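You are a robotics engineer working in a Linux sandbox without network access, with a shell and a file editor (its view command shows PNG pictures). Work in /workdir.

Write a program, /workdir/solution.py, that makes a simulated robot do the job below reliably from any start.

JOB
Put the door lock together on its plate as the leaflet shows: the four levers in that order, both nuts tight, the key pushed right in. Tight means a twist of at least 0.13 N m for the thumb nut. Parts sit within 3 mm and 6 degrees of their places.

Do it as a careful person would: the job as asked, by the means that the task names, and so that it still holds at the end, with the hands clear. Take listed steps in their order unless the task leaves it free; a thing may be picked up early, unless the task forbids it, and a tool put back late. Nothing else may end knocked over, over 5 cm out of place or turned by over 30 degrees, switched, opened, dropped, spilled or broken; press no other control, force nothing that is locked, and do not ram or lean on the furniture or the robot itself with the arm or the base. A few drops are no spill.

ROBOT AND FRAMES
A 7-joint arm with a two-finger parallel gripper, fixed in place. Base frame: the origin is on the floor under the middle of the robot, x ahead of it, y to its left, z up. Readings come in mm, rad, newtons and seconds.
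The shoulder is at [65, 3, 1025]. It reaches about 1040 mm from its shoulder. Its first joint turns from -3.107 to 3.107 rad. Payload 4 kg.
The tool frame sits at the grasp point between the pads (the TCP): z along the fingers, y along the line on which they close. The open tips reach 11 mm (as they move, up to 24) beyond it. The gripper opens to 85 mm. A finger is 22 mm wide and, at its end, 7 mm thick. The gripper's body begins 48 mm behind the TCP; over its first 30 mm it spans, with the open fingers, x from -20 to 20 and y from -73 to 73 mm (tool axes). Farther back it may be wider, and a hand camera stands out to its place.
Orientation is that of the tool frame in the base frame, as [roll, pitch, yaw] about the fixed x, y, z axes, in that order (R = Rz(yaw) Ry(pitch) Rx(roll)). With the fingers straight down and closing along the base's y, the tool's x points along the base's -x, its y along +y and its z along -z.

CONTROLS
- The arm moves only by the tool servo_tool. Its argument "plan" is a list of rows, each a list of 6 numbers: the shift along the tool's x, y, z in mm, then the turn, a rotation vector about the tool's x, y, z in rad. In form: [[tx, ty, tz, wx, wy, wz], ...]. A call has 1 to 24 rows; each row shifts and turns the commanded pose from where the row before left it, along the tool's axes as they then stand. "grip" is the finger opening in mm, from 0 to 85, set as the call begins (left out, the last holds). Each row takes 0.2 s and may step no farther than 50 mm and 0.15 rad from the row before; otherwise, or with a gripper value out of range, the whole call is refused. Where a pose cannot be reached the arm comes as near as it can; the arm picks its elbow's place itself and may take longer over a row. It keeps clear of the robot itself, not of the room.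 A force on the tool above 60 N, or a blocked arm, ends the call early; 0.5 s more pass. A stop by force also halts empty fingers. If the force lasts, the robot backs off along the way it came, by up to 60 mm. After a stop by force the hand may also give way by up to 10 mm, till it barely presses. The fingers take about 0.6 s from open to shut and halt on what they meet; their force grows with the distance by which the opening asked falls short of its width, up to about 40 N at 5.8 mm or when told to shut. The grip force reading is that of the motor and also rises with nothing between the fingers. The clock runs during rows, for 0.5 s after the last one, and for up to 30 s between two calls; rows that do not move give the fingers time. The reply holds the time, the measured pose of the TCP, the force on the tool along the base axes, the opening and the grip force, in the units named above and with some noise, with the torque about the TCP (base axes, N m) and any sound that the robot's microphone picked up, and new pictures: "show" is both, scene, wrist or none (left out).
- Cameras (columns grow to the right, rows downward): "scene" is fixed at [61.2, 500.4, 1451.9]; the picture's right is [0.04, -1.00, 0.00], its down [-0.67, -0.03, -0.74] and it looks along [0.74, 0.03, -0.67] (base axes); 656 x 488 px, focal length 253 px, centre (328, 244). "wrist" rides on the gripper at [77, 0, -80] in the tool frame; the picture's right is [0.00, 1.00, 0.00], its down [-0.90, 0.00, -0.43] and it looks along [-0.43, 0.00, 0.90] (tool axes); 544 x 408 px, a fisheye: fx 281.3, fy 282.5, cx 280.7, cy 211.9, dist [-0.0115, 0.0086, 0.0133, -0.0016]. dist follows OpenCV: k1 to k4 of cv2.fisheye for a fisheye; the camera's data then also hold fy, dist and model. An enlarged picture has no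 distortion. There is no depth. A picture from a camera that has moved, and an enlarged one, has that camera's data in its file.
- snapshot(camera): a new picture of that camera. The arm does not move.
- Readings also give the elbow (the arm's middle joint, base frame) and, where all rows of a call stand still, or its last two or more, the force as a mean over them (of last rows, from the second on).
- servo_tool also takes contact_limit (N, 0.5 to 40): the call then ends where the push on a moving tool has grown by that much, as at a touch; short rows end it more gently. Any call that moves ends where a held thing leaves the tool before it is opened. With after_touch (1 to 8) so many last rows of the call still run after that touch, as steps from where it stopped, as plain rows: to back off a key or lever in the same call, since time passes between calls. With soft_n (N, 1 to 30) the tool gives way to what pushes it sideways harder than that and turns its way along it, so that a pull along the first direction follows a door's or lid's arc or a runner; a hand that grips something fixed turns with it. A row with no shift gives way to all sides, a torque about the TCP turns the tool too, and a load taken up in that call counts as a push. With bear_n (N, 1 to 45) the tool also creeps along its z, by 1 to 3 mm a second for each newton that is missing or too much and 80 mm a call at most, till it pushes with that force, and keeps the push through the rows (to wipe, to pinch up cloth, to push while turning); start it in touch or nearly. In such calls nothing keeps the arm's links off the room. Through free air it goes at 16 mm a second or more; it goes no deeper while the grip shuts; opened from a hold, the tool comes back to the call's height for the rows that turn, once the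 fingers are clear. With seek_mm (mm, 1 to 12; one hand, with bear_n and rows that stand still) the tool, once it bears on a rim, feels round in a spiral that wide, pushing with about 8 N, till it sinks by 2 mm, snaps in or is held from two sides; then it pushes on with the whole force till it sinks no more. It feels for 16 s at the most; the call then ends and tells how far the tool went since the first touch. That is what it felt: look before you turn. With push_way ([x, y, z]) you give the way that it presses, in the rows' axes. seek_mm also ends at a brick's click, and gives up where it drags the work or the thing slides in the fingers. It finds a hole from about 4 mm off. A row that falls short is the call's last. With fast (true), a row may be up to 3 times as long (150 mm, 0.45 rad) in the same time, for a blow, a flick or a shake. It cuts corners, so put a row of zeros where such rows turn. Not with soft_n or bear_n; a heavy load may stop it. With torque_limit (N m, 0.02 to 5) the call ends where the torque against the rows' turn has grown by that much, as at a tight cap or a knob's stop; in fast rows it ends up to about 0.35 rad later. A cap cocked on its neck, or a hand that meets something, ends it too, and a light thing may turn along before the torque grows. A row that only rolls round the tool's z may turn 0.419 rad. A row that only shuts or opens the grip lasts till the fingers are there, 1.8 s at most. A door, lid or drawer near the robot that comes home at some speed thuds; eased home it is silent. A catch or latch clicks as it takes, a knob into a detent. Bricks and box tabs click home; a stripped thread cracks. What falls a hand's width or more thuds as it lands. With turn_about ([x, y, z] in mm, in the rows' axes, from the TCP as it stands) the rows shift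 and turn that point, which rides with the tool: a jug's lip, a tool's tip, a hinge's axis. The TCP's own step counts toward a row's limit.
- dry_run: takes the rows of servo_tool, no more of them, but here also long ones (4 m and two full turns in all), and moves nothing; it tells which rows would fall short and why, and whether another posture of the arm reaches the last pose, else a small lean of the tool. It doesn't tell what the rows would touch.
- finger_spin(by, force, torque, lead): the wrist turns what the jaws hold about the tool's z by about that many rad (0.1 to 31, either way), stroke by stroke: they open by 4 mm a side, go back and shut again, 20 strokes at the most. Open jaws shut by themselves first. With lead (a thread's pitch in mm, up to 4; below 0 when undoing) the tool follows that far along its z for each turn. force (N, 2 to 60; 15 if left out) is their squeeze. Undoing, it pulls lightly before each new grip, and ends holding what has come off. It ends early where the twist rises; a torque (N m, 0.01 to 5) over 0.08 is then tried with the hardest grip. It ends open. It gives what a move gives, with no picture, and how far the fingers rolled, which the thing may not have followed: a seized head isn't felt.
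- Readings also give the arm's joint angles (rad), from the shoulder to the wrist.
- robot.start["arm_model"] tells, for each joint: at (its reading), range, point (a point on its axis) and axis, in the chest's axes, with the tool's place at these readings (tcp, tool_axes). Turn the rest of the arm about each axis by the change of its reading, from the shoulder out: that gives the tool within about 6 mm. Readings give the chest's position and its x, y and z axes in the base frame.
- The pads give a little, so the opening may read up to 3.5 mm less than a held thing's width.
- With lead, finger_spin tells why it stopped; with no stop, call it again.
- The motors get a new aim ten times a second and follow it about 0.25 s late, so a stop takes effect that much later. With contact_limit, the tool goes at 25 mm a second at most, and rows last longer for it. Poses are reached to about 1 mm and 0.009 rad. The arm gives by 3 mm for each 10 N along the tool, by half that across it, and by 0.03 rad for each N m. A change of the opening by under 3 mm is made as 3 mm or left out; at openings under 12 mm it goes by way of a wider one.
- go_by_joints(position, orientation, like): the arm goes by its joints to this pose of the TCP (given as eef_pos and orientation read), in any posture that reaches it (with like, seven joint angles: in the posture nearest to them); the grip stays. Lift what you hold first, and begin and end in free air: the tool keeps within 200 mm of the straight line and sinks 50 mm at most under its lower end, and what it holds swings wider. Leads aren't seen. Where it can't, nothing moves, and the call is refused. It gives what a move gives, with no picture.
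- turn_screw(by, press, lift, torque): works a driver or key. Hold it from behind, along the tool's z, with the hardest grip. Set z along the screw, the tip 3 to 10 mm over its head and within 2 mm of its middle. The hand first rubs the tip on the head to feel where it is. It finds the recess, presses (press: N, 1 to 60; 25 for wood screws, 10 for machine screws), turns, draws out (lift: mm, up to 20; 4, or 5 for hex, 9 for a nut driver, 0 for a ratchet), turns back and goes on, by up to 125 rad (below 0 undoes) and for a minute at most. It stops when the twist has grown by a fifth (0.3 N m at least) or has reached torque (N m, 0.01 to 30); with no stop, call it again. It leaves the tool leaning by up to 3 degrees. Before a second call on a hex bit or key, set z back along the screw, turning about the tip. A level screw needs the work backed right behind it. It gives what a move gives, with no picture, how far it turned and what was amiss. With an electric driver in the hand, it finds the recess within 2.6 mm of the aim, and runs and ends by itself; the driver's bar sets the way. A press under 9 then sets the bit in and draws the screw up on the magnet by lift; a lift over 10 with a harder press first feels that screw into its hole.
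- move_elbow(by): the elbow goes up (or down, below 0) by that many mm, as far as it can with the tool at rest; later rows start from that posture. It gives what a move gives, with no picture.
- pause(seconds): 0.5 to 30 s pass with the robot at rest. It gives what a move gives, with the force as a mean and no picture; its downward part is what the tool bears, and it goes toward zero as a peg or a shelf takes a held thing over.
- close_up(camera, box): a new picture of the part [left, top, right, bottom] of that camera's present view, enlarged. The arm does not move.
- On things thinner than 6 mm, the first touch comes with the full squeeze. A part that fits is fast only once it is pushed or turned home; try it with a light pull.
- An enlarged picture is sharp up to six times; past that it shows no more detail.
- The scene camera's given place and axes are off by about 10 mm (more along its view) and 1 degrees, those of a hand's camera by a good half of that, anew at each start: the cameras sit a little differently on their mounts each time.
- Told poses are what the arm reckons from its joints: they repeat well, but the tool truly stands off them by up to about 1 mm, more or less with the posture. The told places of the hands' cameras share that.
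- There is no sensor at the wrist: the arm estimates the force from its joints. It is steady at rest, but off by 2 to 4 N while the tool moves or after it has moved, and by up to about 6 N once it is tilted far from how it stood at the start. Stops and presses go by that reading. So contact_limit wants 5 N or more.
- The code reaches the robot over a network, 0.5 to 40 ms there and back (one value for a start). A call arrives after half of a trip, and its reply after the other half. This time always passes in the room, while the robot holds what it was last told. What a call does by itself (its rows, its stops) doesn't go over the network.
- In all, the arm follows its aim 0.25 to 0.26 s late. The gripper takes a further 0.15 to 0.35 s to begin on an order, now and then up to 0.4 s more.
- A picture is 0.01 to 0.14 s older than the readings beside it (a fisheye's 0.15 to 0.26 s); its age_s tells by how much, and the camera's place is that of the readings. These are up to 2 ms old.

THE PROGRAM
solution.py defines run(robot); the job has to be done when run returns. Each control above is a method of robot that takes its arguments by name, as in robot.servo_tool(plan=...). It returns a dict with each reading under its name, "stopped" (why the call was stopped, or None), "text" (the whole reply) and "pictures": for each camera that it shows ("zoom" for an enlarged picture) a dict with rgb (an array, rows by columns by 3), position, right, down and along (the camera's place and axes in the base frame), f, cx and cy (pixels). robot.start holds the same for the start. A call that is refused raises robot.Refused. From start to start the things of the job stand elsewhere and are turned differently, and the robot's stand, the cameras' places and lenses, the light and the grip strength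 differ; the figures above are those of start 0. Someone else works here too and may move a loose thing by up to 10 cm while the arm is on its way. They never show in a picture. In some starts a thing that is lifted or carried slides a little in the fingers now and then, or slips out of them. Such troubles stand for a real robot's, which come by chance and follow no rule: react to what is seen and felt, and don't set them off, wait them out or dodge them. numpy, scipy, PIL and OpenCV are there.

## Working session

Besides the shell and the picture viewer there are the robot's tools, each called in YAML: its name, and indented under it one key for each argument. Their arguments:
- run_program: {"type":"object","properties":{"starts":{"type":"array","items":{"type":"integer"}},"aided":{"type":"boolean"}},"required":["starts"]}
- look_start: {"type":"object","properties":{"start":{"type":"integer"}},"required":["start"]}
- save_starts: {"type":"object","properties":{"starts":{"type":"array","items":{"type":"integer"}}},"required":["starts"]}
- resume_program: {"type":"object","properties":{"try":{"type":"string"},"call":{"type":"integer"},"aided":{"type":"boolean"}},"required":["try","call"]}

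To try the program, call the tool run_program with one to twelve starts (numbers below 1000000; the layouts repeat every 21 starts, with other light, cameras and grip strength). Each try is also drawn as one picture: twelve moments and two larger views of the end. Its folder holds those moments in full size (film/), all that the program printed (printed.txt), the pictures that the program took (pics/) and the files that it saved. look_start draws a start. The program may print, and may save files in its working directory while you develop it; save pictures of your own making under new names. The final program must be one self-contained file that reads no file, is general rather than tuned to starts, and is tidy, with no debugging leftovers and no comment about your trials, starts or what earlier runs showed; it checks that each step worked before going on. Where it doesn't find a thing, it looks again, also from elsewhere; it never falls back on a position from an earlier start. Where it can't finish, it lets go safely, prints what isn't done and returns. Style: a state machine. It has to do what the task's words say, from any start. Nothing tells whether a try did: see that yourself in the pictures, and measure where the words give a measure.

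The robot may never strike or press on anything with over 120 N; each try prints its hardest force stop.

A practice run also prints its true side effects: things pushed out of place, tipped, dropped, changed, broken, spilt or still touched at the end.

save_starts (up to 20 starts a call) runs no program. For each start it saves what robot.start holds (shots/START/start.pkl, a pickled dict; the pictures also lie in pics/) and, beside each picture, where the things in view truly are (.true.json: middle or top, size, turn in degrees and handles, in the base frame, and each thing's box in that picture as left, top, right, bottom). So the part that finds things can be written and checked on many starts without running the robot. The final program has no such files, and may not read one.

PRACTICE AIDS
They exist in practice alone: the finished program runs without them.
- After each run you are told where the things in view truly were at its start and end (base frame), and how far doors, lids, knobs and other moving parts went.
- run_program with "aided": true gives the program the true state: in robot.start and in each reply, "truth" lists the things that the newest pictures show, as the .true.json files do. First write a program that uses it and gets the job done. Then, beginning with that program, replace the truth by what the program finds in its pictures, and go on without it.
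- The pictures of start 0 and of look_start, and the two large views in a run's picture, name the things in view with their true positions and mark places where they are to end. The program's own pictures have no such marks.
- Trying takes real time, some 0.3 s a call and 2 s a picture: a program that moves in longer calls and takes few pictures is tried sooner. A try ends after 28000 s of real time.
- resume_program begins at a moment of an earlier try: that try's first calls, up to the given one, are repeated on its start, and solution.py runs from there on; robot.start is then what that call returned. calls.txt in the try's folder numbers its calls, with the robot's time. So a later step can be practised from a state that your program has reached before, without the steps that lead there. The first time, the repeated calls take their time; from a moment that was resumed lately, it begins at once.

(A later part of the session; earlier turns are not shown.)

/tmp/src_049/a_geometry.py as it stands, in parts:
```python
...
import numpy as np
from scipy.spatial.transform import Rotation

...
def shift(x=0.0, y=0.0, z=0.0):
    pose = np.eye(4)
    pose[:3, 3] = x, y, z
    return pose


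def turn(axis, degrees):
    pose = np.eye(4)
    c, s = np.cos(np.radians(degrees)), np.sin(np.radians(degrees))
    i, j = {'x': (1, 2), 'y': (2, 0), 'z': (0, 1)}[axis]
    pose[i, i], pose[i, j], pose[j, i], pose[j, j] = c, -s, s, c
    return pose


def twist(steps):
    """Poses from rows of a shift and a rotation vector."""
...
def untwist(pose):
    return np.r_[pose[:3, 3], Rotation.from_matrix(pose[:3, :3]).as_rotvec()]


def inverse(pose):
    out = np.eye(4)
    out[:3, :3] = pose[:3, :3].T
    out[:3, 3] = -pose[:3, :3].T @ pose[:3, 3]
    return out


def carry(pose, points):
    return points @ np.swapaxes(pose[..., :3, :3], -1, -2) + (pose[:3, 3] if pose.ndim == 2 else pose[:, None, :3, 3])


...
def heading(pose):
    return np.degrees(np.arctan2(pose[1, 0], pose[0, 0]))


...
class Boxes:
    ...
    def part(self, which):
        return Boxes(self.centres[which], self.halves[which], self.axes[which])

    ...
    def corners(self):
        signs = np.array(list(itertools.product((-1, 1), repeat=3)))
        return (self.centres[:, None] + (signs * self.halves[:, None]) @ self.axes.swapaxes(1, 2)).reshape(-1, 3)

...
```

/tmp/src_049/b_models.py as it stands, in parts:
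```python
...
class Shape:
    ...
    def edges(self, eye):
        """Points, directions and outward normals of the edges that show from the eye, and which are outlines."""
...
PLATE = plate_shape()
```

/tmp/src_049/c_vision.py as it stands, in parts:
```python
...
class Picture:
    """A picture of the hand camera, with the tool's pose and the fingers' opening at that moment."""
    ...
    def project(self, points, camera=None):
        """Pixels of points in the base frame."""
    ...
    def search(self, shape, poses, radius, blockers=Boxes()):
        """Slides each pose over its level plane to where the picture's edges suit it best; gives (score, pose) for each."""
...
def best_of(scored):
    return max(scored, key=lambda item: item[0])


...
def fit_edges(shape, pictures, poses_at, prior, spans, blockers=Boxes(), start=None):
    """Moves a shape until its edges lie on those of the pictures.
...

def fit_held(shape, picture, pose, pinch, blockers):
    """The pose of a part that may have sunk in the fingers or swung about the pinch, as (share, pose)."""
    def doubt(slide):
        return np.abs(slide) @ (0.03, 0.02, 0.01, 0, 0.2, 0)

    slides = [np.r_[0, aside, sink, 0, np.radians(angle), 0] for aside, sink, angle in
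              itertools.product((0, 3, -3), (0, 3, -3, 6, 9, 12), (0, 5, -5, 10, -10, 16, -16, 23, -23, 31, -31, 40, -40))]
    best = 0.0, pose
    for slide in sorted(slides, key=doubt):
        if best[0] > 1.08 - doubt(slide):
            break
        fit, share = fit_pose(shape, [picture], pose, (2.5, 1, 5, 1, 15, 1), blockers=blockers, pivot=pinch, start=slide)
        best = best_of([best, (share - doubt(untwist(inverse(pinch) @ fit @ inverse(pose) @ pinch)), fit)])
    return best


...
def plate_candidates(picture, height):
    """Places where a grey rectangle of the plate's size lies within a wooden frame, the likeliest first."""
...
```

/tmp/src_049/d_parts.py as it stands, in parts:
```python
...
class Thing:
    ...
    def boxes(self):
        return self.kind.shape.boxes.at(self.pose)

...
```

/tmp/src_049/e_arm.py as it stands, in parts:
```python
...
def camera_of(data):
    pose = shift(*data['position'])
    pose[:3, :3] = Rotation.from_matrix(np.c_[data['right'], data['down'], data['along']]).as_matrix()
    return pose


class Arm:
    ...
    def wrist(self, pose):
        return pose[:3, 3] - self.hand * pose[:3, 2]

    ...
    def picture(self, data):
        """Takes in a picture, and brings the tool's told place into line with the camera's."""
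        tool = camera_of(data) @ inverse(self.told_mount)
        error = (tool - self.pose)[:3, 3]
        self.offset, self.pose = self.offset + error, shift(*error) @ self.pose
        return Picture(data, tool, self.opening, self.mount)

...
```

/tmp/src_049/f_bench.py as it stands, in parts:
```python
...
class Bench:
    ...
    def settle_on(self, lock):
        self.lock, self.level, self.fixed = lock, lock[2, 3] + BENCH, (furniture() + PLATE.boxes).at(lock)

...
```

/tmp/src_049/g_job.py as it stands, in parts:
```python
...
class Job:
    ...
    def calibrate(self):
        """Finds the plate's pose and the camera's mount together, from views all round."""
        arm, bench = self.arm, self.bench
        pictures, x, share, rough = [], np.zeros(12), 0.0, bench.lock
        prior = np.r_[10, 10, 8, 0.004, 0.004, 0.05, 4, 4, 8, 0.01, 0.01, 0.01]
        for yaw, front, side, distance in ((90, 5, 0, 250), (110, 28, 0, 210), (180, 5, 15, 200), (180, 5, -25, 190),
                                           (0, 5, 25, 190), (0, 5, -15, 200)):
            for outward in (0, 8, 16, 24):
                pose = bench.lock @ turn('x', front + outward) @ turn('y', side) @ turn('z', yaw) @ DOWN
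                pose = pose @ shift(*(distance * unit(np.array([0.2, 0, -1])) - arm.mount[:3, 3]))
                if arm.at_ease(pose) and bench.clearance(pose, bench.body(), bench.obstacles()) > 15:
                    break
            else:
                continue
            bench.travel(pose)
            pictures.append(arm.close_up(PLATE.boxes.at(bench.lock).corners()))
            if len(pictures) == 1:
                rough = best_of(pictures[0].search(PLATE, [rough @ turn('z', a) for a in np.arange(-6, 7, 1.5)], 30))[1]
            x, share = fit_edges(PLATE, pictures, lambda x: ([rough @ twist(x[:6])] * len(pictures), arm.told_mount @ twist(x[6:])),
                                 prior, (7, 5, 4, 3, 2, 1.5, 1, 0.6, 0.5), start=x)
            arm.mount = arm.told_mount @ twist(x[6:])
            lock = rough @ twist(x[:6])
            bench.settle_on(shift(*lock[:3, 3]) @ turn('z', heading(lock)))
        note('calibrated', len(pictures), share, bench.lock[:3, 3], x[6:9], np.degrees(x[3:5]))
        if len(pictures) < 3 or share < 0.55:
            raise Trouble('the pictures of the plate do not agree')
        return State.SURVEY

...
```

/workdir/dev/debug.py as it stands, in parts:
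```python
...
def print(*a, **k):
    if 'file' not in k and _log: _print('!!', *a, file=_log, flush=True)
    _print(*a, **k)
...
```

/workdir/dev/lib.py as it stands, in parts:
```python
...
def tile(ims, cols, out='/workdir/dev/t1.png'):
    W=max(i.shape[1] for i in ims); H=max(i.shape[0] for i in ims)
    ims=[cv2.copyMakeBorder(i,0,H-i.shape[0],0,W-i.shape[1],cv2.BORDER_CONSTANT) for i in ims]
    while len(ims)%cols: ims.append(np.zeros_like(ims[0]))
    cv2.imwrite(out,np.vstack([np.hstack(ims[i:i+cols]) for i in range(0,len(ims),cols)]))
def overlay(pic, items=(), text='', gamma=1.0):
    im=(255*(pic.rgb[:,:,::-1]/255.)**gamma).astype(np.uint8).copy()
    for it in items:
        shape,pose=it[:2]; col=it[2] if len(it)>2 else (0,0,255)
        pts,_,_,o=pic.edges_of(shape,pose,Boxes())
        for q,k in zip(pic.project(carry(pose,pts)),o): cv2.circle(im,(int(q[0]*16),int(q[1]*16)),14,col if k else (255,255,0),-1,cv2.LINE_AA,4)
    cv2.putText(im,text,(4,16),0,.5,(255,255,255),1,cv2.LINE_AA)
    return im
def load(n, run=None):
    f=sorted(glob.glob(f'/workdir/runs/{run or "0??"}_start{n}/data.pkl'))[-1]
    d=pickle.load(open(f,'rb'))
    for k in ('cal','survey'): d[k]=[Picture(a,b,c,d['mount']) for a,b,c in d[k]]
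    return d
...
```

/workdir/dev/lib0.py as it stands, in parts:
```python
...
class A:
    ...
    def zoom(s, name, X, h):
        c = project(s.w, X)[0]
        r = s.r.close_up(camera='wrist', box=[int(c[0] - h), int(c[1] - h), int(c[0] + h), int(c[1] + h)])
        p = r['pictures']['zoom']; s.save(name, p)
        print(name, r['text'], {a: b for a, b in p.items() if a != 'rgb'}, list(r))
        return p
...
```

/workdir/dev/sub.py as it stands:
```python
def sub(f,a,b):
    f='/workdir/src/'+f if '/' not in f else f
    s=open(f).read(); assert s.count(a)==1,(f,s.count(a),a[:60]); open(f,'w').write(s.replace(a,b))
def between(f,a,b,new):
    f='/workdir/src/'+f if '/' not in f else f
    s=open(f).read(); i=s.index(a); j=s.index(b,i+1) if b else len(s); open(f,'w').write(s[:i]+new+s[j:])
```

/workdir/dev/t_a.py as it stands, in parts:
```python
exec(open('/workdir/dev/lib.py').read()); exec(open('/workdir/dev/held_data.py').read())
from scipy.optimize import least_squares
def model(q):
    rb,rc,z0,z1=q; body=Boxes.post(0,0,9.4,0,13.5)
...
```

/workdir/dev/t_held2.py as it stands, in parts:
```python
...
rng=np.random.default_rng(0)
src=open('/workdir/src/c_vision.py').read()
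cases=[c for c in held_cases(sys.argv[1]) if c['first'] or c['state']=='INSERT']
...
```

View /workdir/dev/t1.png

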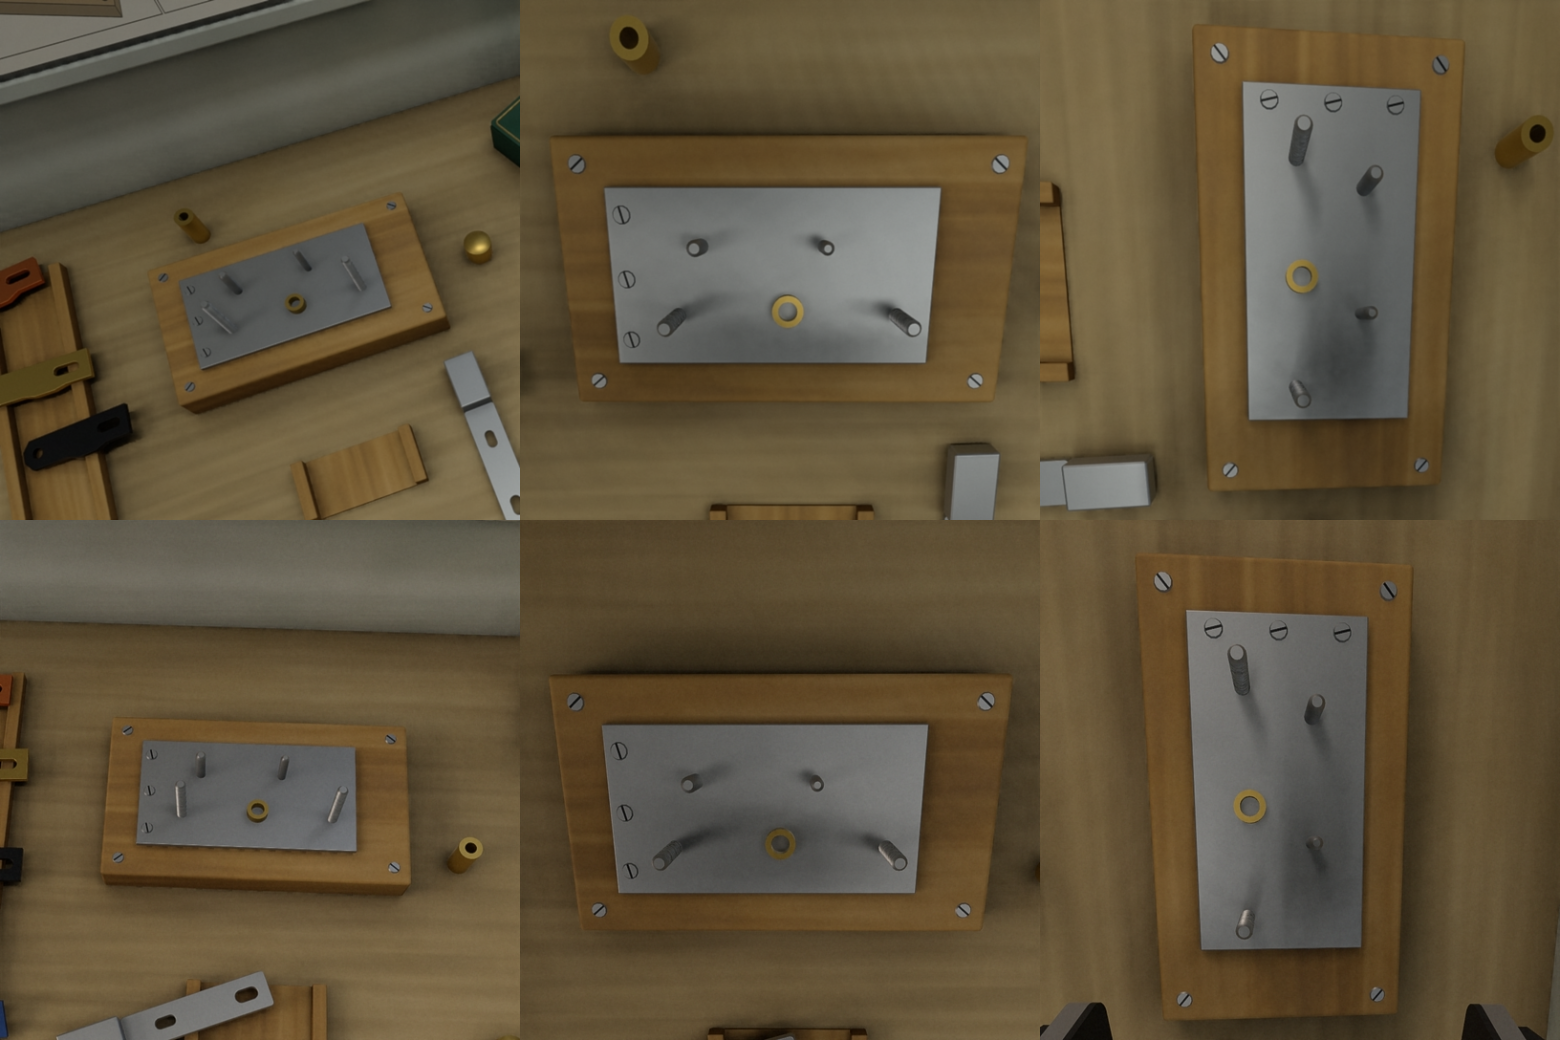

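```bash
cd /workdir && cat > dev/t_cal2.py <<'E'
exec(open('/workdir/dev/t_grasp.py').read().split("if __name__")[0])
run=sys.argv[1]
d=pickle.load(open(sorted(glob.glob(f'/workdir/runs/{run}/state_0*_CALIBRATE.pkl'))[0],'rb'))
told=d['told']; rough=d['lock']; print('rough',rough[:3,3],heading(rough))
pics=[]
for f in sorted(glob.glob(f'/workdir/runs/{run}/pics/*zoom.png'))[1:6]:
    data=json.load(open(f[:-3]+'json')); data['rgb']=cv2.imread(f)[...,::-1]
    pics.append(Picture(data,camera_of(data)@inverse(told),85,told))
prior = np.r_[10, 10, 8, 0.004, 0.004, 0.05, 4, 4, 8, 0.01, 0.01, 0.01]
ims=[overlay(pics[0],[(PLATE,rough)],'rough')]
sc,rough=best_of(pics[0].search(PLATE, [rough @ turn('z', a) for a in np.arange(-6, 7, 1.5)], 30)); print(sc,rough[:3,3],heading(rough))
ims.append(overlay(pics[0],[(PLATE,rough)],'searched'))
x=np.zeros(12)
for n in range(1,6):
    ps=pics[:n]
    x, share = fit_edges(PLATE, ps, lambda x: ([rough @ twist(x[:6])] * len(ps), told @ twist(x[6:])), prior, (7, 5, 4, 3, 2, 1.5, 1, 0.6, 0.5), start=x)
    l=rough@twist(x[:6]); print(n,share,l[:3,3],heading(l),x[6:9],np.degrees(x[9:]))
for p in pics[:4]: ims.append(overlay(p,[(PLATE,l)]))
tile([cv2.resize(i,(520,int(520*i.shape[0]/i.shape[1]))) for i in ims],3)
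E
python3 dev/t_cal2.py 050_start38; python3 dev/t_cal2.py 050_start31
```

```text
rough [470.42 390.46 763.  ] -45.00000000000001
0.8692338466644287 [468.89 389.97 763.  ] -45.00000000000001
1 1.132840909090909 [468.24 390.01 761.62] -44.98658792540535 [ 0.08  0.06 -1.39] [-0.15 -0.14 -0.05]
2 0.726010566923851 [466.96 394.3  763.38] -44.972650440829106 [-3.77 -1.35 -3.74] [-0.16 -0.16 -0.06]
3 0.5067651098901098 [467.13 393.67 764.48] -44.82894082930394 [-2.53 -0.74 -4.63] [-0.17 -0.27 -0.24]
4 0.45599485695917713 [467.14 393.95 763.52] -45.18904724913246 [-1.7  -1.1  -3.64] [-0.13 -0.58  0.04]
5 0.3886172149330044 [467.11 394.06 763.32] -45.25694135055711 [-1.15 -2.11 -3.34] [-0.31 -0.73  0.06]
rough [499.18 409.09 763.  ] -45.00000000000003
0.8366730213165283 [504.29 409.05 763.  ] -45.00000000000003
1 1.1392086330935252 [505.   410.24 764.07] -44.824289714558006 [0.05 0.11 1.31] [ 0.34 -0.01  0.  ]
2 0.676557446210097 [501.44 408.61 763.37] -44.813259916366725 [-1.1   2.79  3.21] [ 0.22 -0.05 -0.02]
3 0.5342344497607656 [501.55 405.39 764.26] -44.804662544199644 [1.31 5.05 3.03] [ 0.19 -0.07 -0.04]
4 0.45232846246846875 [501.74 405.53 764.4 ] -44.69324471759862 [2.28 5.89 3.2 ] [ 0.43 -0.23 -0.21]
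5 0.3927240143369176 [501.63 405.54 764.33] -44.89723331526729 [2.15 5.34 3.09] [ 0.29 -0.28 -0.01]
```

View /workdir/dev/t1.png

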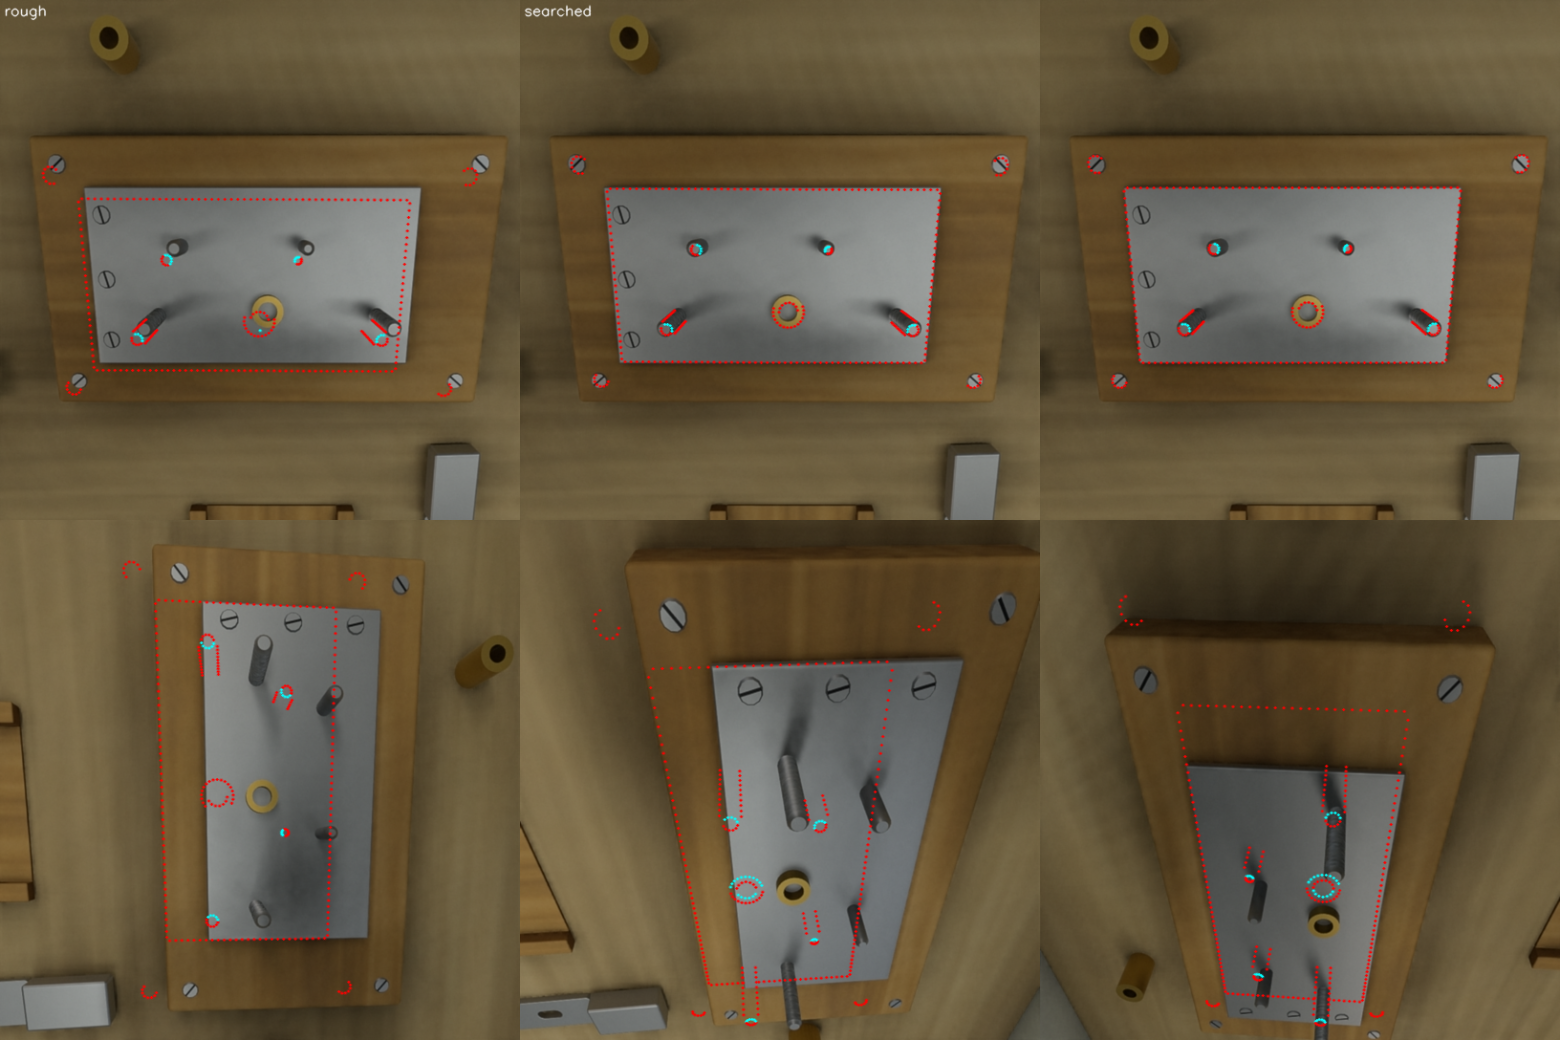

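```bash
cd /workdir && sed -n 1,30p src/a_geometry.py && python3 - <<'E'
exec(open('/workdir/dev/sub.py').read())
G='src/g_job.py'; C='src/c_vision.py'
sub(C,'''def fit_held(''','''def fit_mount(pictures, lock, mount):
    """The plate's pose and the camera's mount that suit all the pictures, from rough ones, and how well they fit.

    The plate is first sought in each picture by itself, as the told mount may be too far off to go by nearest edges.
    """
    prior, marks = np.r_[12, 12, 8, 0.004, 0.004, 0.05, 6, 6, 12, 0.01, 0.01, 0.01], PLATE.boxes.part([1]).corners()
    spins = [lock @ turn('z', angle) for angle in np.arange(-6, 7, 1.5)]
    seen = [picture.project(carry(best_of(picture.search(PLATE, spins, 35))[1], marks)) for picture in pictures]

    def poses_at(x):
        return [lock @ twist(x[:6])] * len(pictures), mount @ twist(x[6:])

    def misses(x):
        poses, mount = poses_at(x)
        errors = [picture.project(carry(poses[0], marks), picture.tool @ mount) - pixels for picture, pixels in zip(pictures, seen)]
        return np.r_[np.ravel(errors) / 4, x / prior]

    rough = least_squares(misses, np.zeros(12), x_scale=prior, loss='soft_l1').x
    x, share = fit_edges(PLATE, pictures, poses_at, prior, (5, 4, 3, 2, 1.5, 1, 0.6, 0.5), start=rough)
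    return poses_at(x)[0][0], poses_at(x)[1], share


def fit_held(''')
between(G,"        pictures, x, share, rough = [], np.zeros(12), 0.0, bench.lock\n","        for yaw, front, side, distance in","        pictures, share = [], 0.0\n")
between(G,"            if len(pictures) == 1:\n","            bench.settle_on(shift(*lock","            lock, arm.mount, share = fit_mount(pictures, bench.lock, arm.mount)\n")
sub(G,"x[6:9], np.degrees(x[3:5]))","untwist(inverse(arm.told_mount) @ arm.mount)[:3])")
sub('src/a_geometry.py',"from scipy.spatial.transform import Rotation","from scipy.optimize import least_squares\nfrom scipy.spatial.transform import Rotation")
E
sed -n '/def calibrate/,/return State.SURVEY/p' src/g_job.py
cat > dev/t_cal3.py <<'E'
exec(open('/workdir/dev/t_grasp.py').read().split("if __name__")[0])
for run in sorted(sum((glob.glob('/workdir/runs/'+a) for a in sys.argv[1:]),[])):
    fs=sorted(glob.glob(f'{run}/state_0*_CALIBRATE.pkl'))
    if not fs: continue
    d=pickle.load(open(fs[0],'rb')); told=mount=d['told']; lock=d['lock']
    old=[l for l in open(run+'/log.txt') if l.startswith('calibrated')][0]; n=int(old.split()[1]); pics=[]; sh=[]; t=time.time()
    for f in sorted(glob.glob(f'{run}/pics/*zoom.png'))[1:1+n]:
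        data=json.load(open(f[:-3]+'json')); data['rgb']=cv2.imread(f)[...,::-1]
        pics.append(Picture(data,camera_of(data)@inverse(told),85,mount))
        l,mount,share=fit_mount(pics,lock,mount); lock=shift(*l[:3,3])@turn('z',heading(l)); sh.append(share)
    print(os.path.basename(run),np.array(sh),lock[:3,3],untwist(inverse(told)@mount)[:3],'%.1fs'%(time.time()-t),'|',old.strip()[11:70])
E
python3 dev/t_cal3.py '050*' '049*'
```

```text
"""Assembles the lever door lock on its plate, as its leaflet shows.

The hand camera does the measuring.  The program finds the plate, calibrates the camera's mount on it and
then runs a state machine over the leaflet's steps: find the part, pick it up, measure it in the fingers,
line it up, put it in, check it.  Lengths are in mm and poses are 4 x 4 matrices in the base frame.
The lock's frame has its origin on top of the steel plate, x toward the bolt's head and y toward the pins.
"""
import collections
import contextlib
import enum
import functools
import heapq
import itertools

import cv2
import numpy as np
from scipy.spatial.transform import Rotation

UP = np.array([0.0, 0.0, 1.0])


# ------------------------------------------------------------------------------------------ geometry

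def shift(x=0.0, y=0.0, z=0.0):
    pose = np.eye(4)
    pose[:3, 3] = x, y, z
    return pose


def turn(axis, degrees):
    def calibrate(self):
        """Finds the plate's pose and the camera's mount together, from views all round."""
        arm, bench = self.arm, self.bench
        pictures, share = [], 0.0
        for yaw, front, side, distance in ((90, 5, 0, 250), (110, 28, 0, 210), (180, 5, 15, 200), (180, 5, -25, 190),
                                           (0, 5, 25, 190), (0, 5, -15, 200)):
            for outward in (0, 8, 16, 24):
                pose = bench.lock @ turn('x', front + outward) @ turn('y', side) @ turn('z', yaw) @ DOWN
                pose = pose @ shift(*(distance * unit(np.array([0.2, 0, -1])) - arm.mount[:3, 3]))
                if arm.at_ease(pose) and bench.clearance(pose, bench.body(), bench.obstacles()) > 15:
                    break
            else:
                continue
            bench.travel(pose)
            pictures.append(arm.close_up(PLATE.boxes.at(bench.lock).corners()))
            lock, arm.mount, share = fit_mount(pictures, bench.lock, arm.mount)
            bench.settle_on(shift(*lock[:3, 3]) @ turn('z', heading(lock)))
        note('calibrated', len(pictures), share, bench.lock[:3, 3], untwist(inverse(arm.told_mount) @ arm.mount)[:3])
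        if len(pictures) < 3 or share < 0.55:
            raise Trouble('the pictures of the plate do not agree')
        return State.SURVEY
049_start21 [1.14 1.14 1.13 1.11 1.12] [501.26 415.98 763.28] [ 0.78  3.3  -7.29] 0.8s | 5 1.11 [501.26 415.98 763.27] [ 0.78  3.28 -7.28] [-0.   -0
049_start22 [1.14 1.09 1.1  1.01 1.03 1.04] [502.74 488.51 763.34] [ 2.39  0.42 -4.36] 1.1s | 6 1.04 [502.74 488.5  763.36] [ 2.4   0.39 -4.41] [0.09 0.0
049_start23 [1.14 1.11 1.08 1.05 0.97 0.95] [431.27 560.49 763.36] [-3.32 -2.59  4.08] 1.1s | 6 0.95 [431.25 560.51 763.44] [-3.21 -2.54  4.  ] [0.08 0.0
049_start24 [1.06 1.04 1.05 0.97 0.96 0.91] [573.63 418.84 763.67] [-2.05  4.98  2.4 ] 1.1s | 6 0.92 [573.63 418.85 763.66] [-1.96  4.93  2.4 ] [0.12 0.1
049_start25 [1.15 1.14 1.1  0.83 0.85] [501.11 418.49 763.21] [0.81 0.46 8.83] 0.8s | 5 0.85 [501.1  418.49 763.22] [0.86 0.52 8.83] [ 0.16 -0.04
049_start26 [1.14 1.09 1.11 1.11 1.11 1.09] [ 417.8  -501.77  763.32] [ 6.77  7.76 21.89] 1.1s | 6 1.08 [ 417.8  -501.77  763.32] [ 6.66  7.8  21.9 ] [-0.01
049_start27 [1.14 1.14 0.99 0.9  0.94] [359.43 487.15 763.62] [-1.37  6.43 -6.15] 0.8s | 5 0.95 [359.44 487.15 763.58] [-1.44  6.36 -6.11] [0.01 0.1
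049_start28 [1.15 1.1  1.1  1.01 0.99 1.  ] [466.99 522.75 763.38] [2.79 5.8  0.43] 1.1s | 6 1.0 [466.98 522.75 763.36] [2.86 5.83 0.43] [-0.08 -0.08]
050_start29 [1.15 1.1  1.09 1.09 1.07 1.07] [573.03 418.13 763.22] [-2.07 -5.29  9.83] 1.1s | 6 1.07 [573.03 418.13 763.23] [-2.06 -5.28  9.83] [0.14 0.0
050_start30 [1.14 1.08 1.11 1.01 1.01 1.02] [431.19 559.54 763.52] [-0.85  1.96 -5.25] 1.1s | 6 1.02 [431.18 559.54 763.51] [-0.79  1.93 -5.24] [ 0.09 -0
050_start31 [1.14 1.14 0.91 0.96 0.95] [501.62 417.68 763.15] [-8.65 -2.68  1.7 ] 0.8s | 5 0.39 [501.63 405.54 764.33] [2.15 5.34 3.09] [-0.05  0.14
050_start32 [1.11 1.1  1.09 1.08 1.06] [502.22 418.43 763.47] [ -0.1   -2.93 -13.81] 0.9s | 5 1.06 [502.23 418.43 763.48] [ -0.1   -2.88 -13.8 ] [0.02 
050_start34 [1.14 1.01 0.93 0.97 0.99] [466.34 382.91 763.24] [-1.29  3.46 -5.79] 0.9s | 5 0.99 [466.34 382.91 763.22] [-1.3   3.4  -5.77] [-0.1   0
050_start35 [1.14 1.08 1.1  1.07 0.99 1.  ] [538.06 452.08 763.61] [-0.93 -6.4   4.56] 1.2s | 6 0.99 [538.07 452.08 763.57] [-0.91 -6.23  4.64] [ 0.04 -0
050_start36 [1.14 1.08 1.09 1.09 1.09 1.1 ] [700.02  40.89 763.  ] [ 0.56 -2.22  1.99] 1.1s | 6 1.1 [700.02  40.89 763.  ] [ 0.53 -2.2   1.98] [0.04 0.02
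050_start37 [1.1  1.12 1.07 1.05 1.04] [501.86 418.06 763.39] [-5.62  5.31 -4.35] 0.8s | 5 1.04 [501.86 418.06 763.39] [-5.57  5.29 -4.35] [-0.01  0
050_start38 [1.13 1.14 1.06 1.   0.89] [467.   382.65 763.56] [ 5.03  5.44 -1.21] 0.8s | 5 0.39 [467.11 394.06 763.32] [-1.15 -2.11 -3.34] [0.03 0.1
050_start39 [1.11 1.13 1.06 1.05 1.04] [467.25 380.99 763.61] [ 5.29  2.59 -1.7 ] 0.8s | 5 1.05 [467.25 380.99 763.61] [ 5.29  2.58 -1.7 ] [ 0.11 -0
050_start40 [1.12 1.06 1.07 1.07 1.05 1.03] [465.44 524.1  763.11] [-2.9   1.37  8.16] 1.0s | 6 1.03 [465.44 524.11 763.12] [-2.86  1.35  8.14] [-0.01  0
050_start54 [1.15 1.14 1.13 1.1  1.09] [501.42 416.22 763.24] [ 0.76  5.53 -0.57] 0.8s | 5 1.1 [501.41 416.22 763.24] [ 0.77  5.51 -0.57] [-0.04  0.
```

```bash
cd /workdir && cat > dev/t_cal4.py <<'E'
exec(open('/workdir/dev/t_grasp.py').read().split("if __name__")[0])
rng=np.random.default_rng(1); bad=0; N=0; ms=[]
for run in sorted(sum((glob.glob('/workdir/runs/'+a) for a in sys.argv[1:]),[])):
    fs=sorted(glob.glob(f'{run}/state_0*_CALIBRATE.pkl'))
    if not fs: continue
    d=pickle.load(open(fs[0],'rb')); told=d['told']
    old=[l for l in open(run+'/log.txt') if l.startswith('calibrated')][0]; n=int(old.split()[1])
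    datas=[]
    for f in sorted(glob.glob(f'{run}/pics/*zoom.png'))[:1+n]:
        data=json.load(open(f[:-3]+'json')); data['rgb']=cv2.imread(f)[...,::-1]; datas.append(data)
    f=sorted(glob.glob(f'{run}/pics/*wrist.png'))[1]; wide=json.load(open(f[:-3]+'json')); wide['rgb']=cv2.imread(f)[...,::-1]
    P=lambda data,m: Picture(data,camera_of(data)@inverse(told),85,m)
    def cal(lock,mount):
        pics=[]
        for data in datas[1:]:
            pics.append(P(data,mount)); l,mount,share=fit_mount(pics,lock,mount); lock=shift(*l[:3,3])@turn('z',heading(l))
        return lock,mount,share
    L,M,S=cal(d['lock'],told); row=[]
    for k in range(4):
        e=rng.normal(size=6)*(8,8,16,.014,.014,.014); m=M@twist(e); best=None
        for _,pose in plate_candidates(P(wide,m),763):
            if pose[:3,1]@(pose[:3,3]-[60,0,0])<0: pose=pose@turn('z',180)
            pose=pose@shift(x=6)
            if np.linalg.norm((pose-L)[:2,3])<60:
                best=best_of(P(datas[0],m).search(PLATE,[pose@turn('z',a) for a in np.arange(-6,7,1.5)],18)); break
        if best is None: row.append('none'); bad+=1; continue
        l,m2,s=cal(best[1],m); err=np.linalg.norm((l-L)[:3,3]); N+=1; bad+=err>.5 or best[0]<.55; ms.append(best[0])
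        row.append('%.2f/%.1f'%(best[0],err)+(str(e[:3].round()) if err>.5 or best[0]<.55 else ''))
    print(os.path.basename(run),round(S,2),*row)
print(bad,N,np.percentile(ms,[0,5,25,50]))
E
python3 dev/t_cal4.py '050*' '049*' '045*'; awk '/== LOCATE left nut/{f=1} f' runs/050_start29/log.txt | cut -c1-190 | grep -v "^examine key" | head -50
```

```text
045_start0 1.07 0.67/0.1 0.71/0.1 0.77/0.0 0.70/0.0
045_start15 1.04 0.77/0.0 0.57/0.0 0.83/0.0 0.78/0.0
045_start16 1.06 0.63/0.0 0.72/0.0 0.68/0.0 0.57/0.0
045_start18 0.94 0.68/0.1 0.70/0.0 0.70/0.0 0.64/0.1
045_start19 1.0 0.46/0.0[ -1.   0. -23.] 0.57/0.0 0.59/0.0 0.57/0.0
045_start33 1.01 none 0.71/0.0 0.82/0.0 0.50/0.0[  0.  -9. -17.]
049_start21 1.12 0.75/0.0 0.71/0.0 0.47/0.0[ -9.   1. -34.] 0.81/0.0
049_start22 1.04 0.73/0.1 0.73/0.1 0.47/0.0[  4.   1. -15.] 0.44/0.0[ -6.   1. -25.]
049_start23 0.95 0.67/0.0 0.60/6.8[ 4. -9. 29.] 0.40/0.0[ -5.  -0. -20.] 0.70/0.0
049_start24 0.91 0.76/0.0 0.76/0.0 0.76/0.0 0.56/0.0
049_start25 0.85 0.58/0.0 0.75/0.0 0.75/0.0 0.56/0.0
049_start26 1.09 0.77/0.0 0.48/0.0[ -5.   3. -39.] 0.49/0.0[  7.  -0. -28.] 0.68/0.0
049_start27 0.94 0.64/0.0 0.59/0.0 0.76/0.0 0.71/0.0
049_start28 1.0 0.67/0.0 0.75/0.0 0.65/0.0 0.59/0.0
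050_start29 1.07 0.43/0.0[  4.  13. -36.] 0.78/0.0 0.73/0.0 0.64/0.0
050_start30 1.02 0.63/0.0 0.59/0.0 0.63/0.0 0.70/0.0
050_start31 0.95 0.74/0.1 0.75/0.1 0.52/0.0[  2.   2. -14.] 0.53/0.0[ -4.  16. -26.]
050_start32 1.06 0.43/0.0[  9.  -8. -36.] 0.58/0.0 0.75/0.0 0.65/0.0
050_start34 0.99 0.76/0.0 0.66/0.0 0.76/0.0 0.80/0.0
050_start35 1.0 0.60/0.0 0.70/0.0 0.57/0.0 0.63/0.0
050_start36 1.1 0.77/0.0 0.66/0.0 0.78/0.0 0.65/0.0
050_start37 1.04 0.60/0.0 0.44/0.0[-10.  -5.  27.] 0.73/0.0 none
050_start38 0.89 0.58/0.0 0.81/0.0 0.63/0.0 0.80/0.0
050_start39 1.04 0.57/0.0 0.75/0.0 0.69/0.0 none
050_start40 1.03 0.70/0.0 0.65/0.0 0.43/0.0[ -8.   1. -49.] 0.62/0.0
050_start54 1.09 0.46/0.0[-7.  6. 30.] 0.47/0.0[ -0.  -2. -23.] 0.77/0.0 0.51/0.0[ 6.  4. 27.]
21 101 [0.4  0.44 0.58 0.67]
== LOCATE left nut t=968 call 496 cpu 45
measure nut 1.09 [ 170.6 -137.   -23.2    0.4   -0.     0.3] 2 True T:ok d=[1.1 0.7 0. ] tilt=0/0 yaw+0
check left nut 247.38 -48.0 False
plan 1.39 False
== PICK left nut t=976 call 503 cpu 45
grasp [  0.    0.   26.5 180.    0.    0. ] 19 31
last look 1.13 [-0.68 -0.52  0.02  0.    0.   -0.  ]
at grasp [-0.17  0.2   0.15 -0.    0.    0.  ] [0.8, -0.1, -0.9]
gripped 18.9 23.8 [0.9, -0.1, -0.9]
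== ALIGN left nut t=995 call 512 cpu 46
  stopped: servo_tool stopped in row 10: the held thing left the tool; the commanded pose is now the measured one
  DROP at [ 65.3 -76.4  61.3] 0.0
!! align: stopped in row 10: the held thing left the tool; the commanded pose is now the measured one
== RECOVER left nut t=999 call 514 cpu 46
== HUNT left nut t=1006 call 517 cpu 46
examine nut 134 1.15 [  60.4 -120.   -33.9    3.    -1.1   44.4] True T:OFF d=[ -0.5  -0.1 -10.6] tilt=3/180 yaw+0
== LOCATE left nut t=1008 call 520 cpu 46
measure nut 0.71 [  60.4 -119.4   -8.6 -179.9    1.   -26.9] 3 True T:ok d=[ 0.1  0.8 -1.4] tilt=179/180 yaw+0
check left nut 148.37 -65.58 False
plan 48.83 False
== PICK left nut t=1030 call 534 cpu 54
grasp [  0.   0. -13.  -0.   0. 160.] 19 31
last look 0.64 [ 0.84 -0.07 -0.04  0.    0.   -0.  ]
at grasp [ 0.11  0.1  -0.21  0.    0.   -0.  ] [1.0, 1.2, 0.3]
gripped 17.6 23.8 [1.3, 0.9, 0.4]
== ALIGN left nut t=1066 call 548 cpu 54
== SET_DOWN left nut t=1066 call 548 cpu 54
held 0.93 [ 0.98  0.32 -2.43  0.02 -2.25 -0.01] T:ok d=[-0.   1.8  1.1] tilt=178/180 yaw+0
!! set_down: there is no room to put the nut down
== RECOVER left nut t=1068 call 550 cpu 55
== ALIGN left nut t=1072 call 551 cpu 55
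== SET_DOWN left nut t=1072 call 551 cpu 55
held 0.99 [ 0.08  0.   -0.14  0.01 -0.07 -0.01] T:ok d=[0.1 1.3 1.4] tilt=178/180 yaw+0
!! set_down: there is no room to put the nut down
== RECOVER left nut t=1073 call 553 cpu 55
== SET_DOWN left nut t=1074 call 554 cpu 55
held 0.99 [ 0.03  0.    0.02  0.02  0.16 -0.01] T:ok d=[0.1 1.3 1.5] tilt=178/180 yaw+0
!! set_down: there is no room to put the nut down
== RECOVER left nut t=1076 call 556 cpu 55
== ALIGN left nut t=1077 call 557 cpu 55
== SET_DOWN left nut t=1077 call 557 cpu 55
held 0.99 [ 0.02  0.   -0.03 -0.   -0.06 -0.01] T:ok d=[0.1 1.3 1.5] tilt=178/180 yaw+0
!! set_down: there is no room to put the nut down
== RECOVER left nut t=1078 call 559 cpu 56
== ALIGN left nut t=1079 call 560 cpu 56
== SET_DOWN left nut t=1079 call 560 cpu 56
held 0.99 [ 0.    0.   -0.    0.01 -0.01 -0.01] T:ok d=[0.1 1.3 1.5] tilt=178/180 yaw+0
!! set_down: there is no room to put the nut down
== RECOVER left nut t=1081 call 562 cpu 56
== SET_DOWN left nut t=1082 call 563 cpu 56
```

```bash
cd /workdir && for s in 32 35; do awk '/== ALIGN key/{f=1} f' runs/050_start$s/log.txt | cut -c1-170 | grep -v "stopped: servo_tool stopped in row [0-9]*: the force"; done; grep -h "^bow" runs/049*/log.txt runs/050*/log.txt | cut -c1-60 | paste - -
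```

```text
== ALIGN key t=1625 call 608 cpu 42
held 0.94 [ 0.01  0.08 -0.56 -0.43  0.79 -0.25] T:ok d=[-0.2  1.3  1.4] tilt=0/0 yaw+0
plate 1.05 [-0.32 -0.31  0.16 -0.    0.   -0.42]
== INSERT key t=1632 call 612 cpu 46
inserted False 2.0 [ 0.09 -0.02 -0.84] [0.3, 0.7, -0.2] misfit 0.19 0.85
== PRESS key t=1644 call 615 cpu 46
press True -0.98 [-0.2, 1.0, -0.1]
unloaded [0.04 0.34 0.86 0.03 0.06 0.07] [0.2, 1.6, -0.7]
== RELEASE key t=1651 call 619 cpu 46
== CHECK key t=1657 call 621 cpu 46
measure key 0.59 [-4.  -5.6 -4.2  3.3  1.4  0.3] 2 True T:OFF d=[ 1.7  4.4 -4.4] tilt=3/3 yaw+1
bow [-2.66  3.18 -5.8 ] 0.3 True
!! check: the key does not sit right
== LOCATE key t=1683 call 630 cpu 47
measure key 0.64 [  -3.    -8.    -0.5   -1.3   -0.3 -180. ] 3 True T:OFF d=[ 5.   7.2 -0.5] tilt=1/3 yaw-179
bow [-2.7   2.79 -2.05] 0.04 True
== FINISH  t=1721 call 646 cpu 47
!! The lock is assembled.
== ALIGN key t=1373 call 554 cpu 44
held 0.97 [ 0.73  0.31 -1.02  0.14 -0.01  0.53] T:ok d=[ 0.2 -1.3  0.7] tilt=0/0 yaw+0
plate 1.03 [ 0.05  0.07  0.04 -0.    0.01 -0.37]
== INSERT key t=1380 call 558 cpu 48
inserted False 2.0 [-0.32  0.3  -0.2 ] [-1.2, 0.3, -1.7] misfit 0.5 0.21
== PRESS key t=1391 call 561 cpu 48
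press False -1.2 [-3.1, -1.1, 5.7]
unloaded [-0.24 -0.2   1.2   0.11  0.1  -0.06] [-2.3, 0.1, 5.3]
== RELEASE key t=1398 call 565 cpu 48
== CHECK key t=1404 call 567 cpu 48
measure key 0.79 [ -0.4 -11.7  -1.1  -0.8  -0.6   0.9] 2 True T:ok d=[ 0.8 -0.4  0. ] tilt=1/0 yaw+0
bow [-0.97  1.13 -2.57] 0.89 True
!! check: the key does not sit right
== LOCATE key t=1419 call 574 cpu 49
measure key 0.77 [  -0.6  -11.7   -1.1    0.7    0.6 -178.7] 3 True T:OFF d=[ 4.3  3.7 -0.1] tilt=0/0 yaw-179
bow [-1.18  0.94 -2.63] 1.34 True
last look 0.62 [ 0.16 -0.47 -0.01 -0.   -0.    0.  ]
plan 0.55 False
== PICK key t=1452 call 590 cpu 49
grasp [  0.    0.   69.9 180.    0.    0. ] 3.4 15.4
last look 0.64 [-0.07 -1.01 -0.    0.    0.   -0.01]
at grasp [-0.01 -0.29  0.52 -0.   -0.   -0.  ] [-1.7, 1.6, -0.7]
gripped 4.0 33.0 [-1.5, 1.5, -1.0]
== PRESS key t=1474 call 602 cpu 49
press False -2.66 [-1.3, -0.8, 5.0]
unloaded [-0.06  0.44  2.63  0.34 -0.01 -0.03] [-2.5, -1.6, 5.4]
== RELEASE key t=1481 call 606 cpu 49
== CHECK key t=1487 call 608 cpu 49
measure key 0.79 [  0.  -11.4  -0.9  -0.8  -0.5   0.5] 2 True T:ok d=[ 0.3 -0.5  0.2] tilt=0/0 yaw+0
bow [-0.5   1.39 -2.41] 0.5 True
== FINISH  t=1498 call 613 cpu 50
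!! The lock is assembled.
bow [264.58 -74.22 -22.91] -1.23 False	bow [ 0.2   0.18 -1.83] -0.66 True
bow [265.35 -72.37 -22.16] -0.65 False	bow [ 0.13  0.27 -0.87] -0.68 True
bow [265.68 -72.53 -21.93] -1.24 False	bow [ 0.46 -3.72 -0.83] -0.07 True
bow [265.02 -72.91 -22.62] -0.65 False	bow [-0.78 -4.76 -1.38] 0.68 True
bow [265.05 -72.47 -22.79] -1.18 False	bow [ 0.23  0.35 -1.45] -1.55 True
bow [265.56 -71.51 -22.44] -0.45 False	bow [-0.12 -0.49 -1.3 ] -1.03 True
bow [265.94 -71.03 -22.04] -1.25 False	bow [ 1.04  0.4  -0.28] -0.42 True
bow [263.74 -73.82 -22.48] -0.64 False	bow [-0.52 -0.6  -1.22] -0.35 True
bow [264.84 -72.97 -22.8 ] -0.26 False	bow [ 1.65 -1.58 -1.89] 0.23 True
bow [265.27 -72.38 -22.75] -1.19 False	bow [-2.66  3.18 -5.8 ] 0.3 True
bow [-2.7   2.79 -2.05] 0.04 True	bow [264.32 -73.62 -23.12] -0.45 False
bow [-0.57 -2.69 -1.66] 0.26 True	bow [264.22 -74.63 -23.37] -0.62 False
bow [-0.97  1.13 -2.57] 0.89 True	bow [-1.18  0.94 -2.63] 1.34 True
bow [-0.5   1.39 -2.41] 0.5 True	bow [264.6  -73.04 -21.79] -1.16 False
bow [-0.48  0.93 -1.49] -0.02 True	bow [264.9  -73.61 -22.6 ] -1.29 False
bow [-0.23 -0.75 -1.2 ] 0.29 True	bow [263.93 -75.16 -23.28] -0.99 False
bow [-1.55  0.92 -2.27] 0.51 True	bow [264.99 -73.45 -22.16] -1.12 False
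bow [-0.52 -0.02 -1.59] -0.46 True	bow [264.69 -73.95 -22.63] -0.91 False
bow [-0.67  0.51 -1.89] -0.32 True	
```

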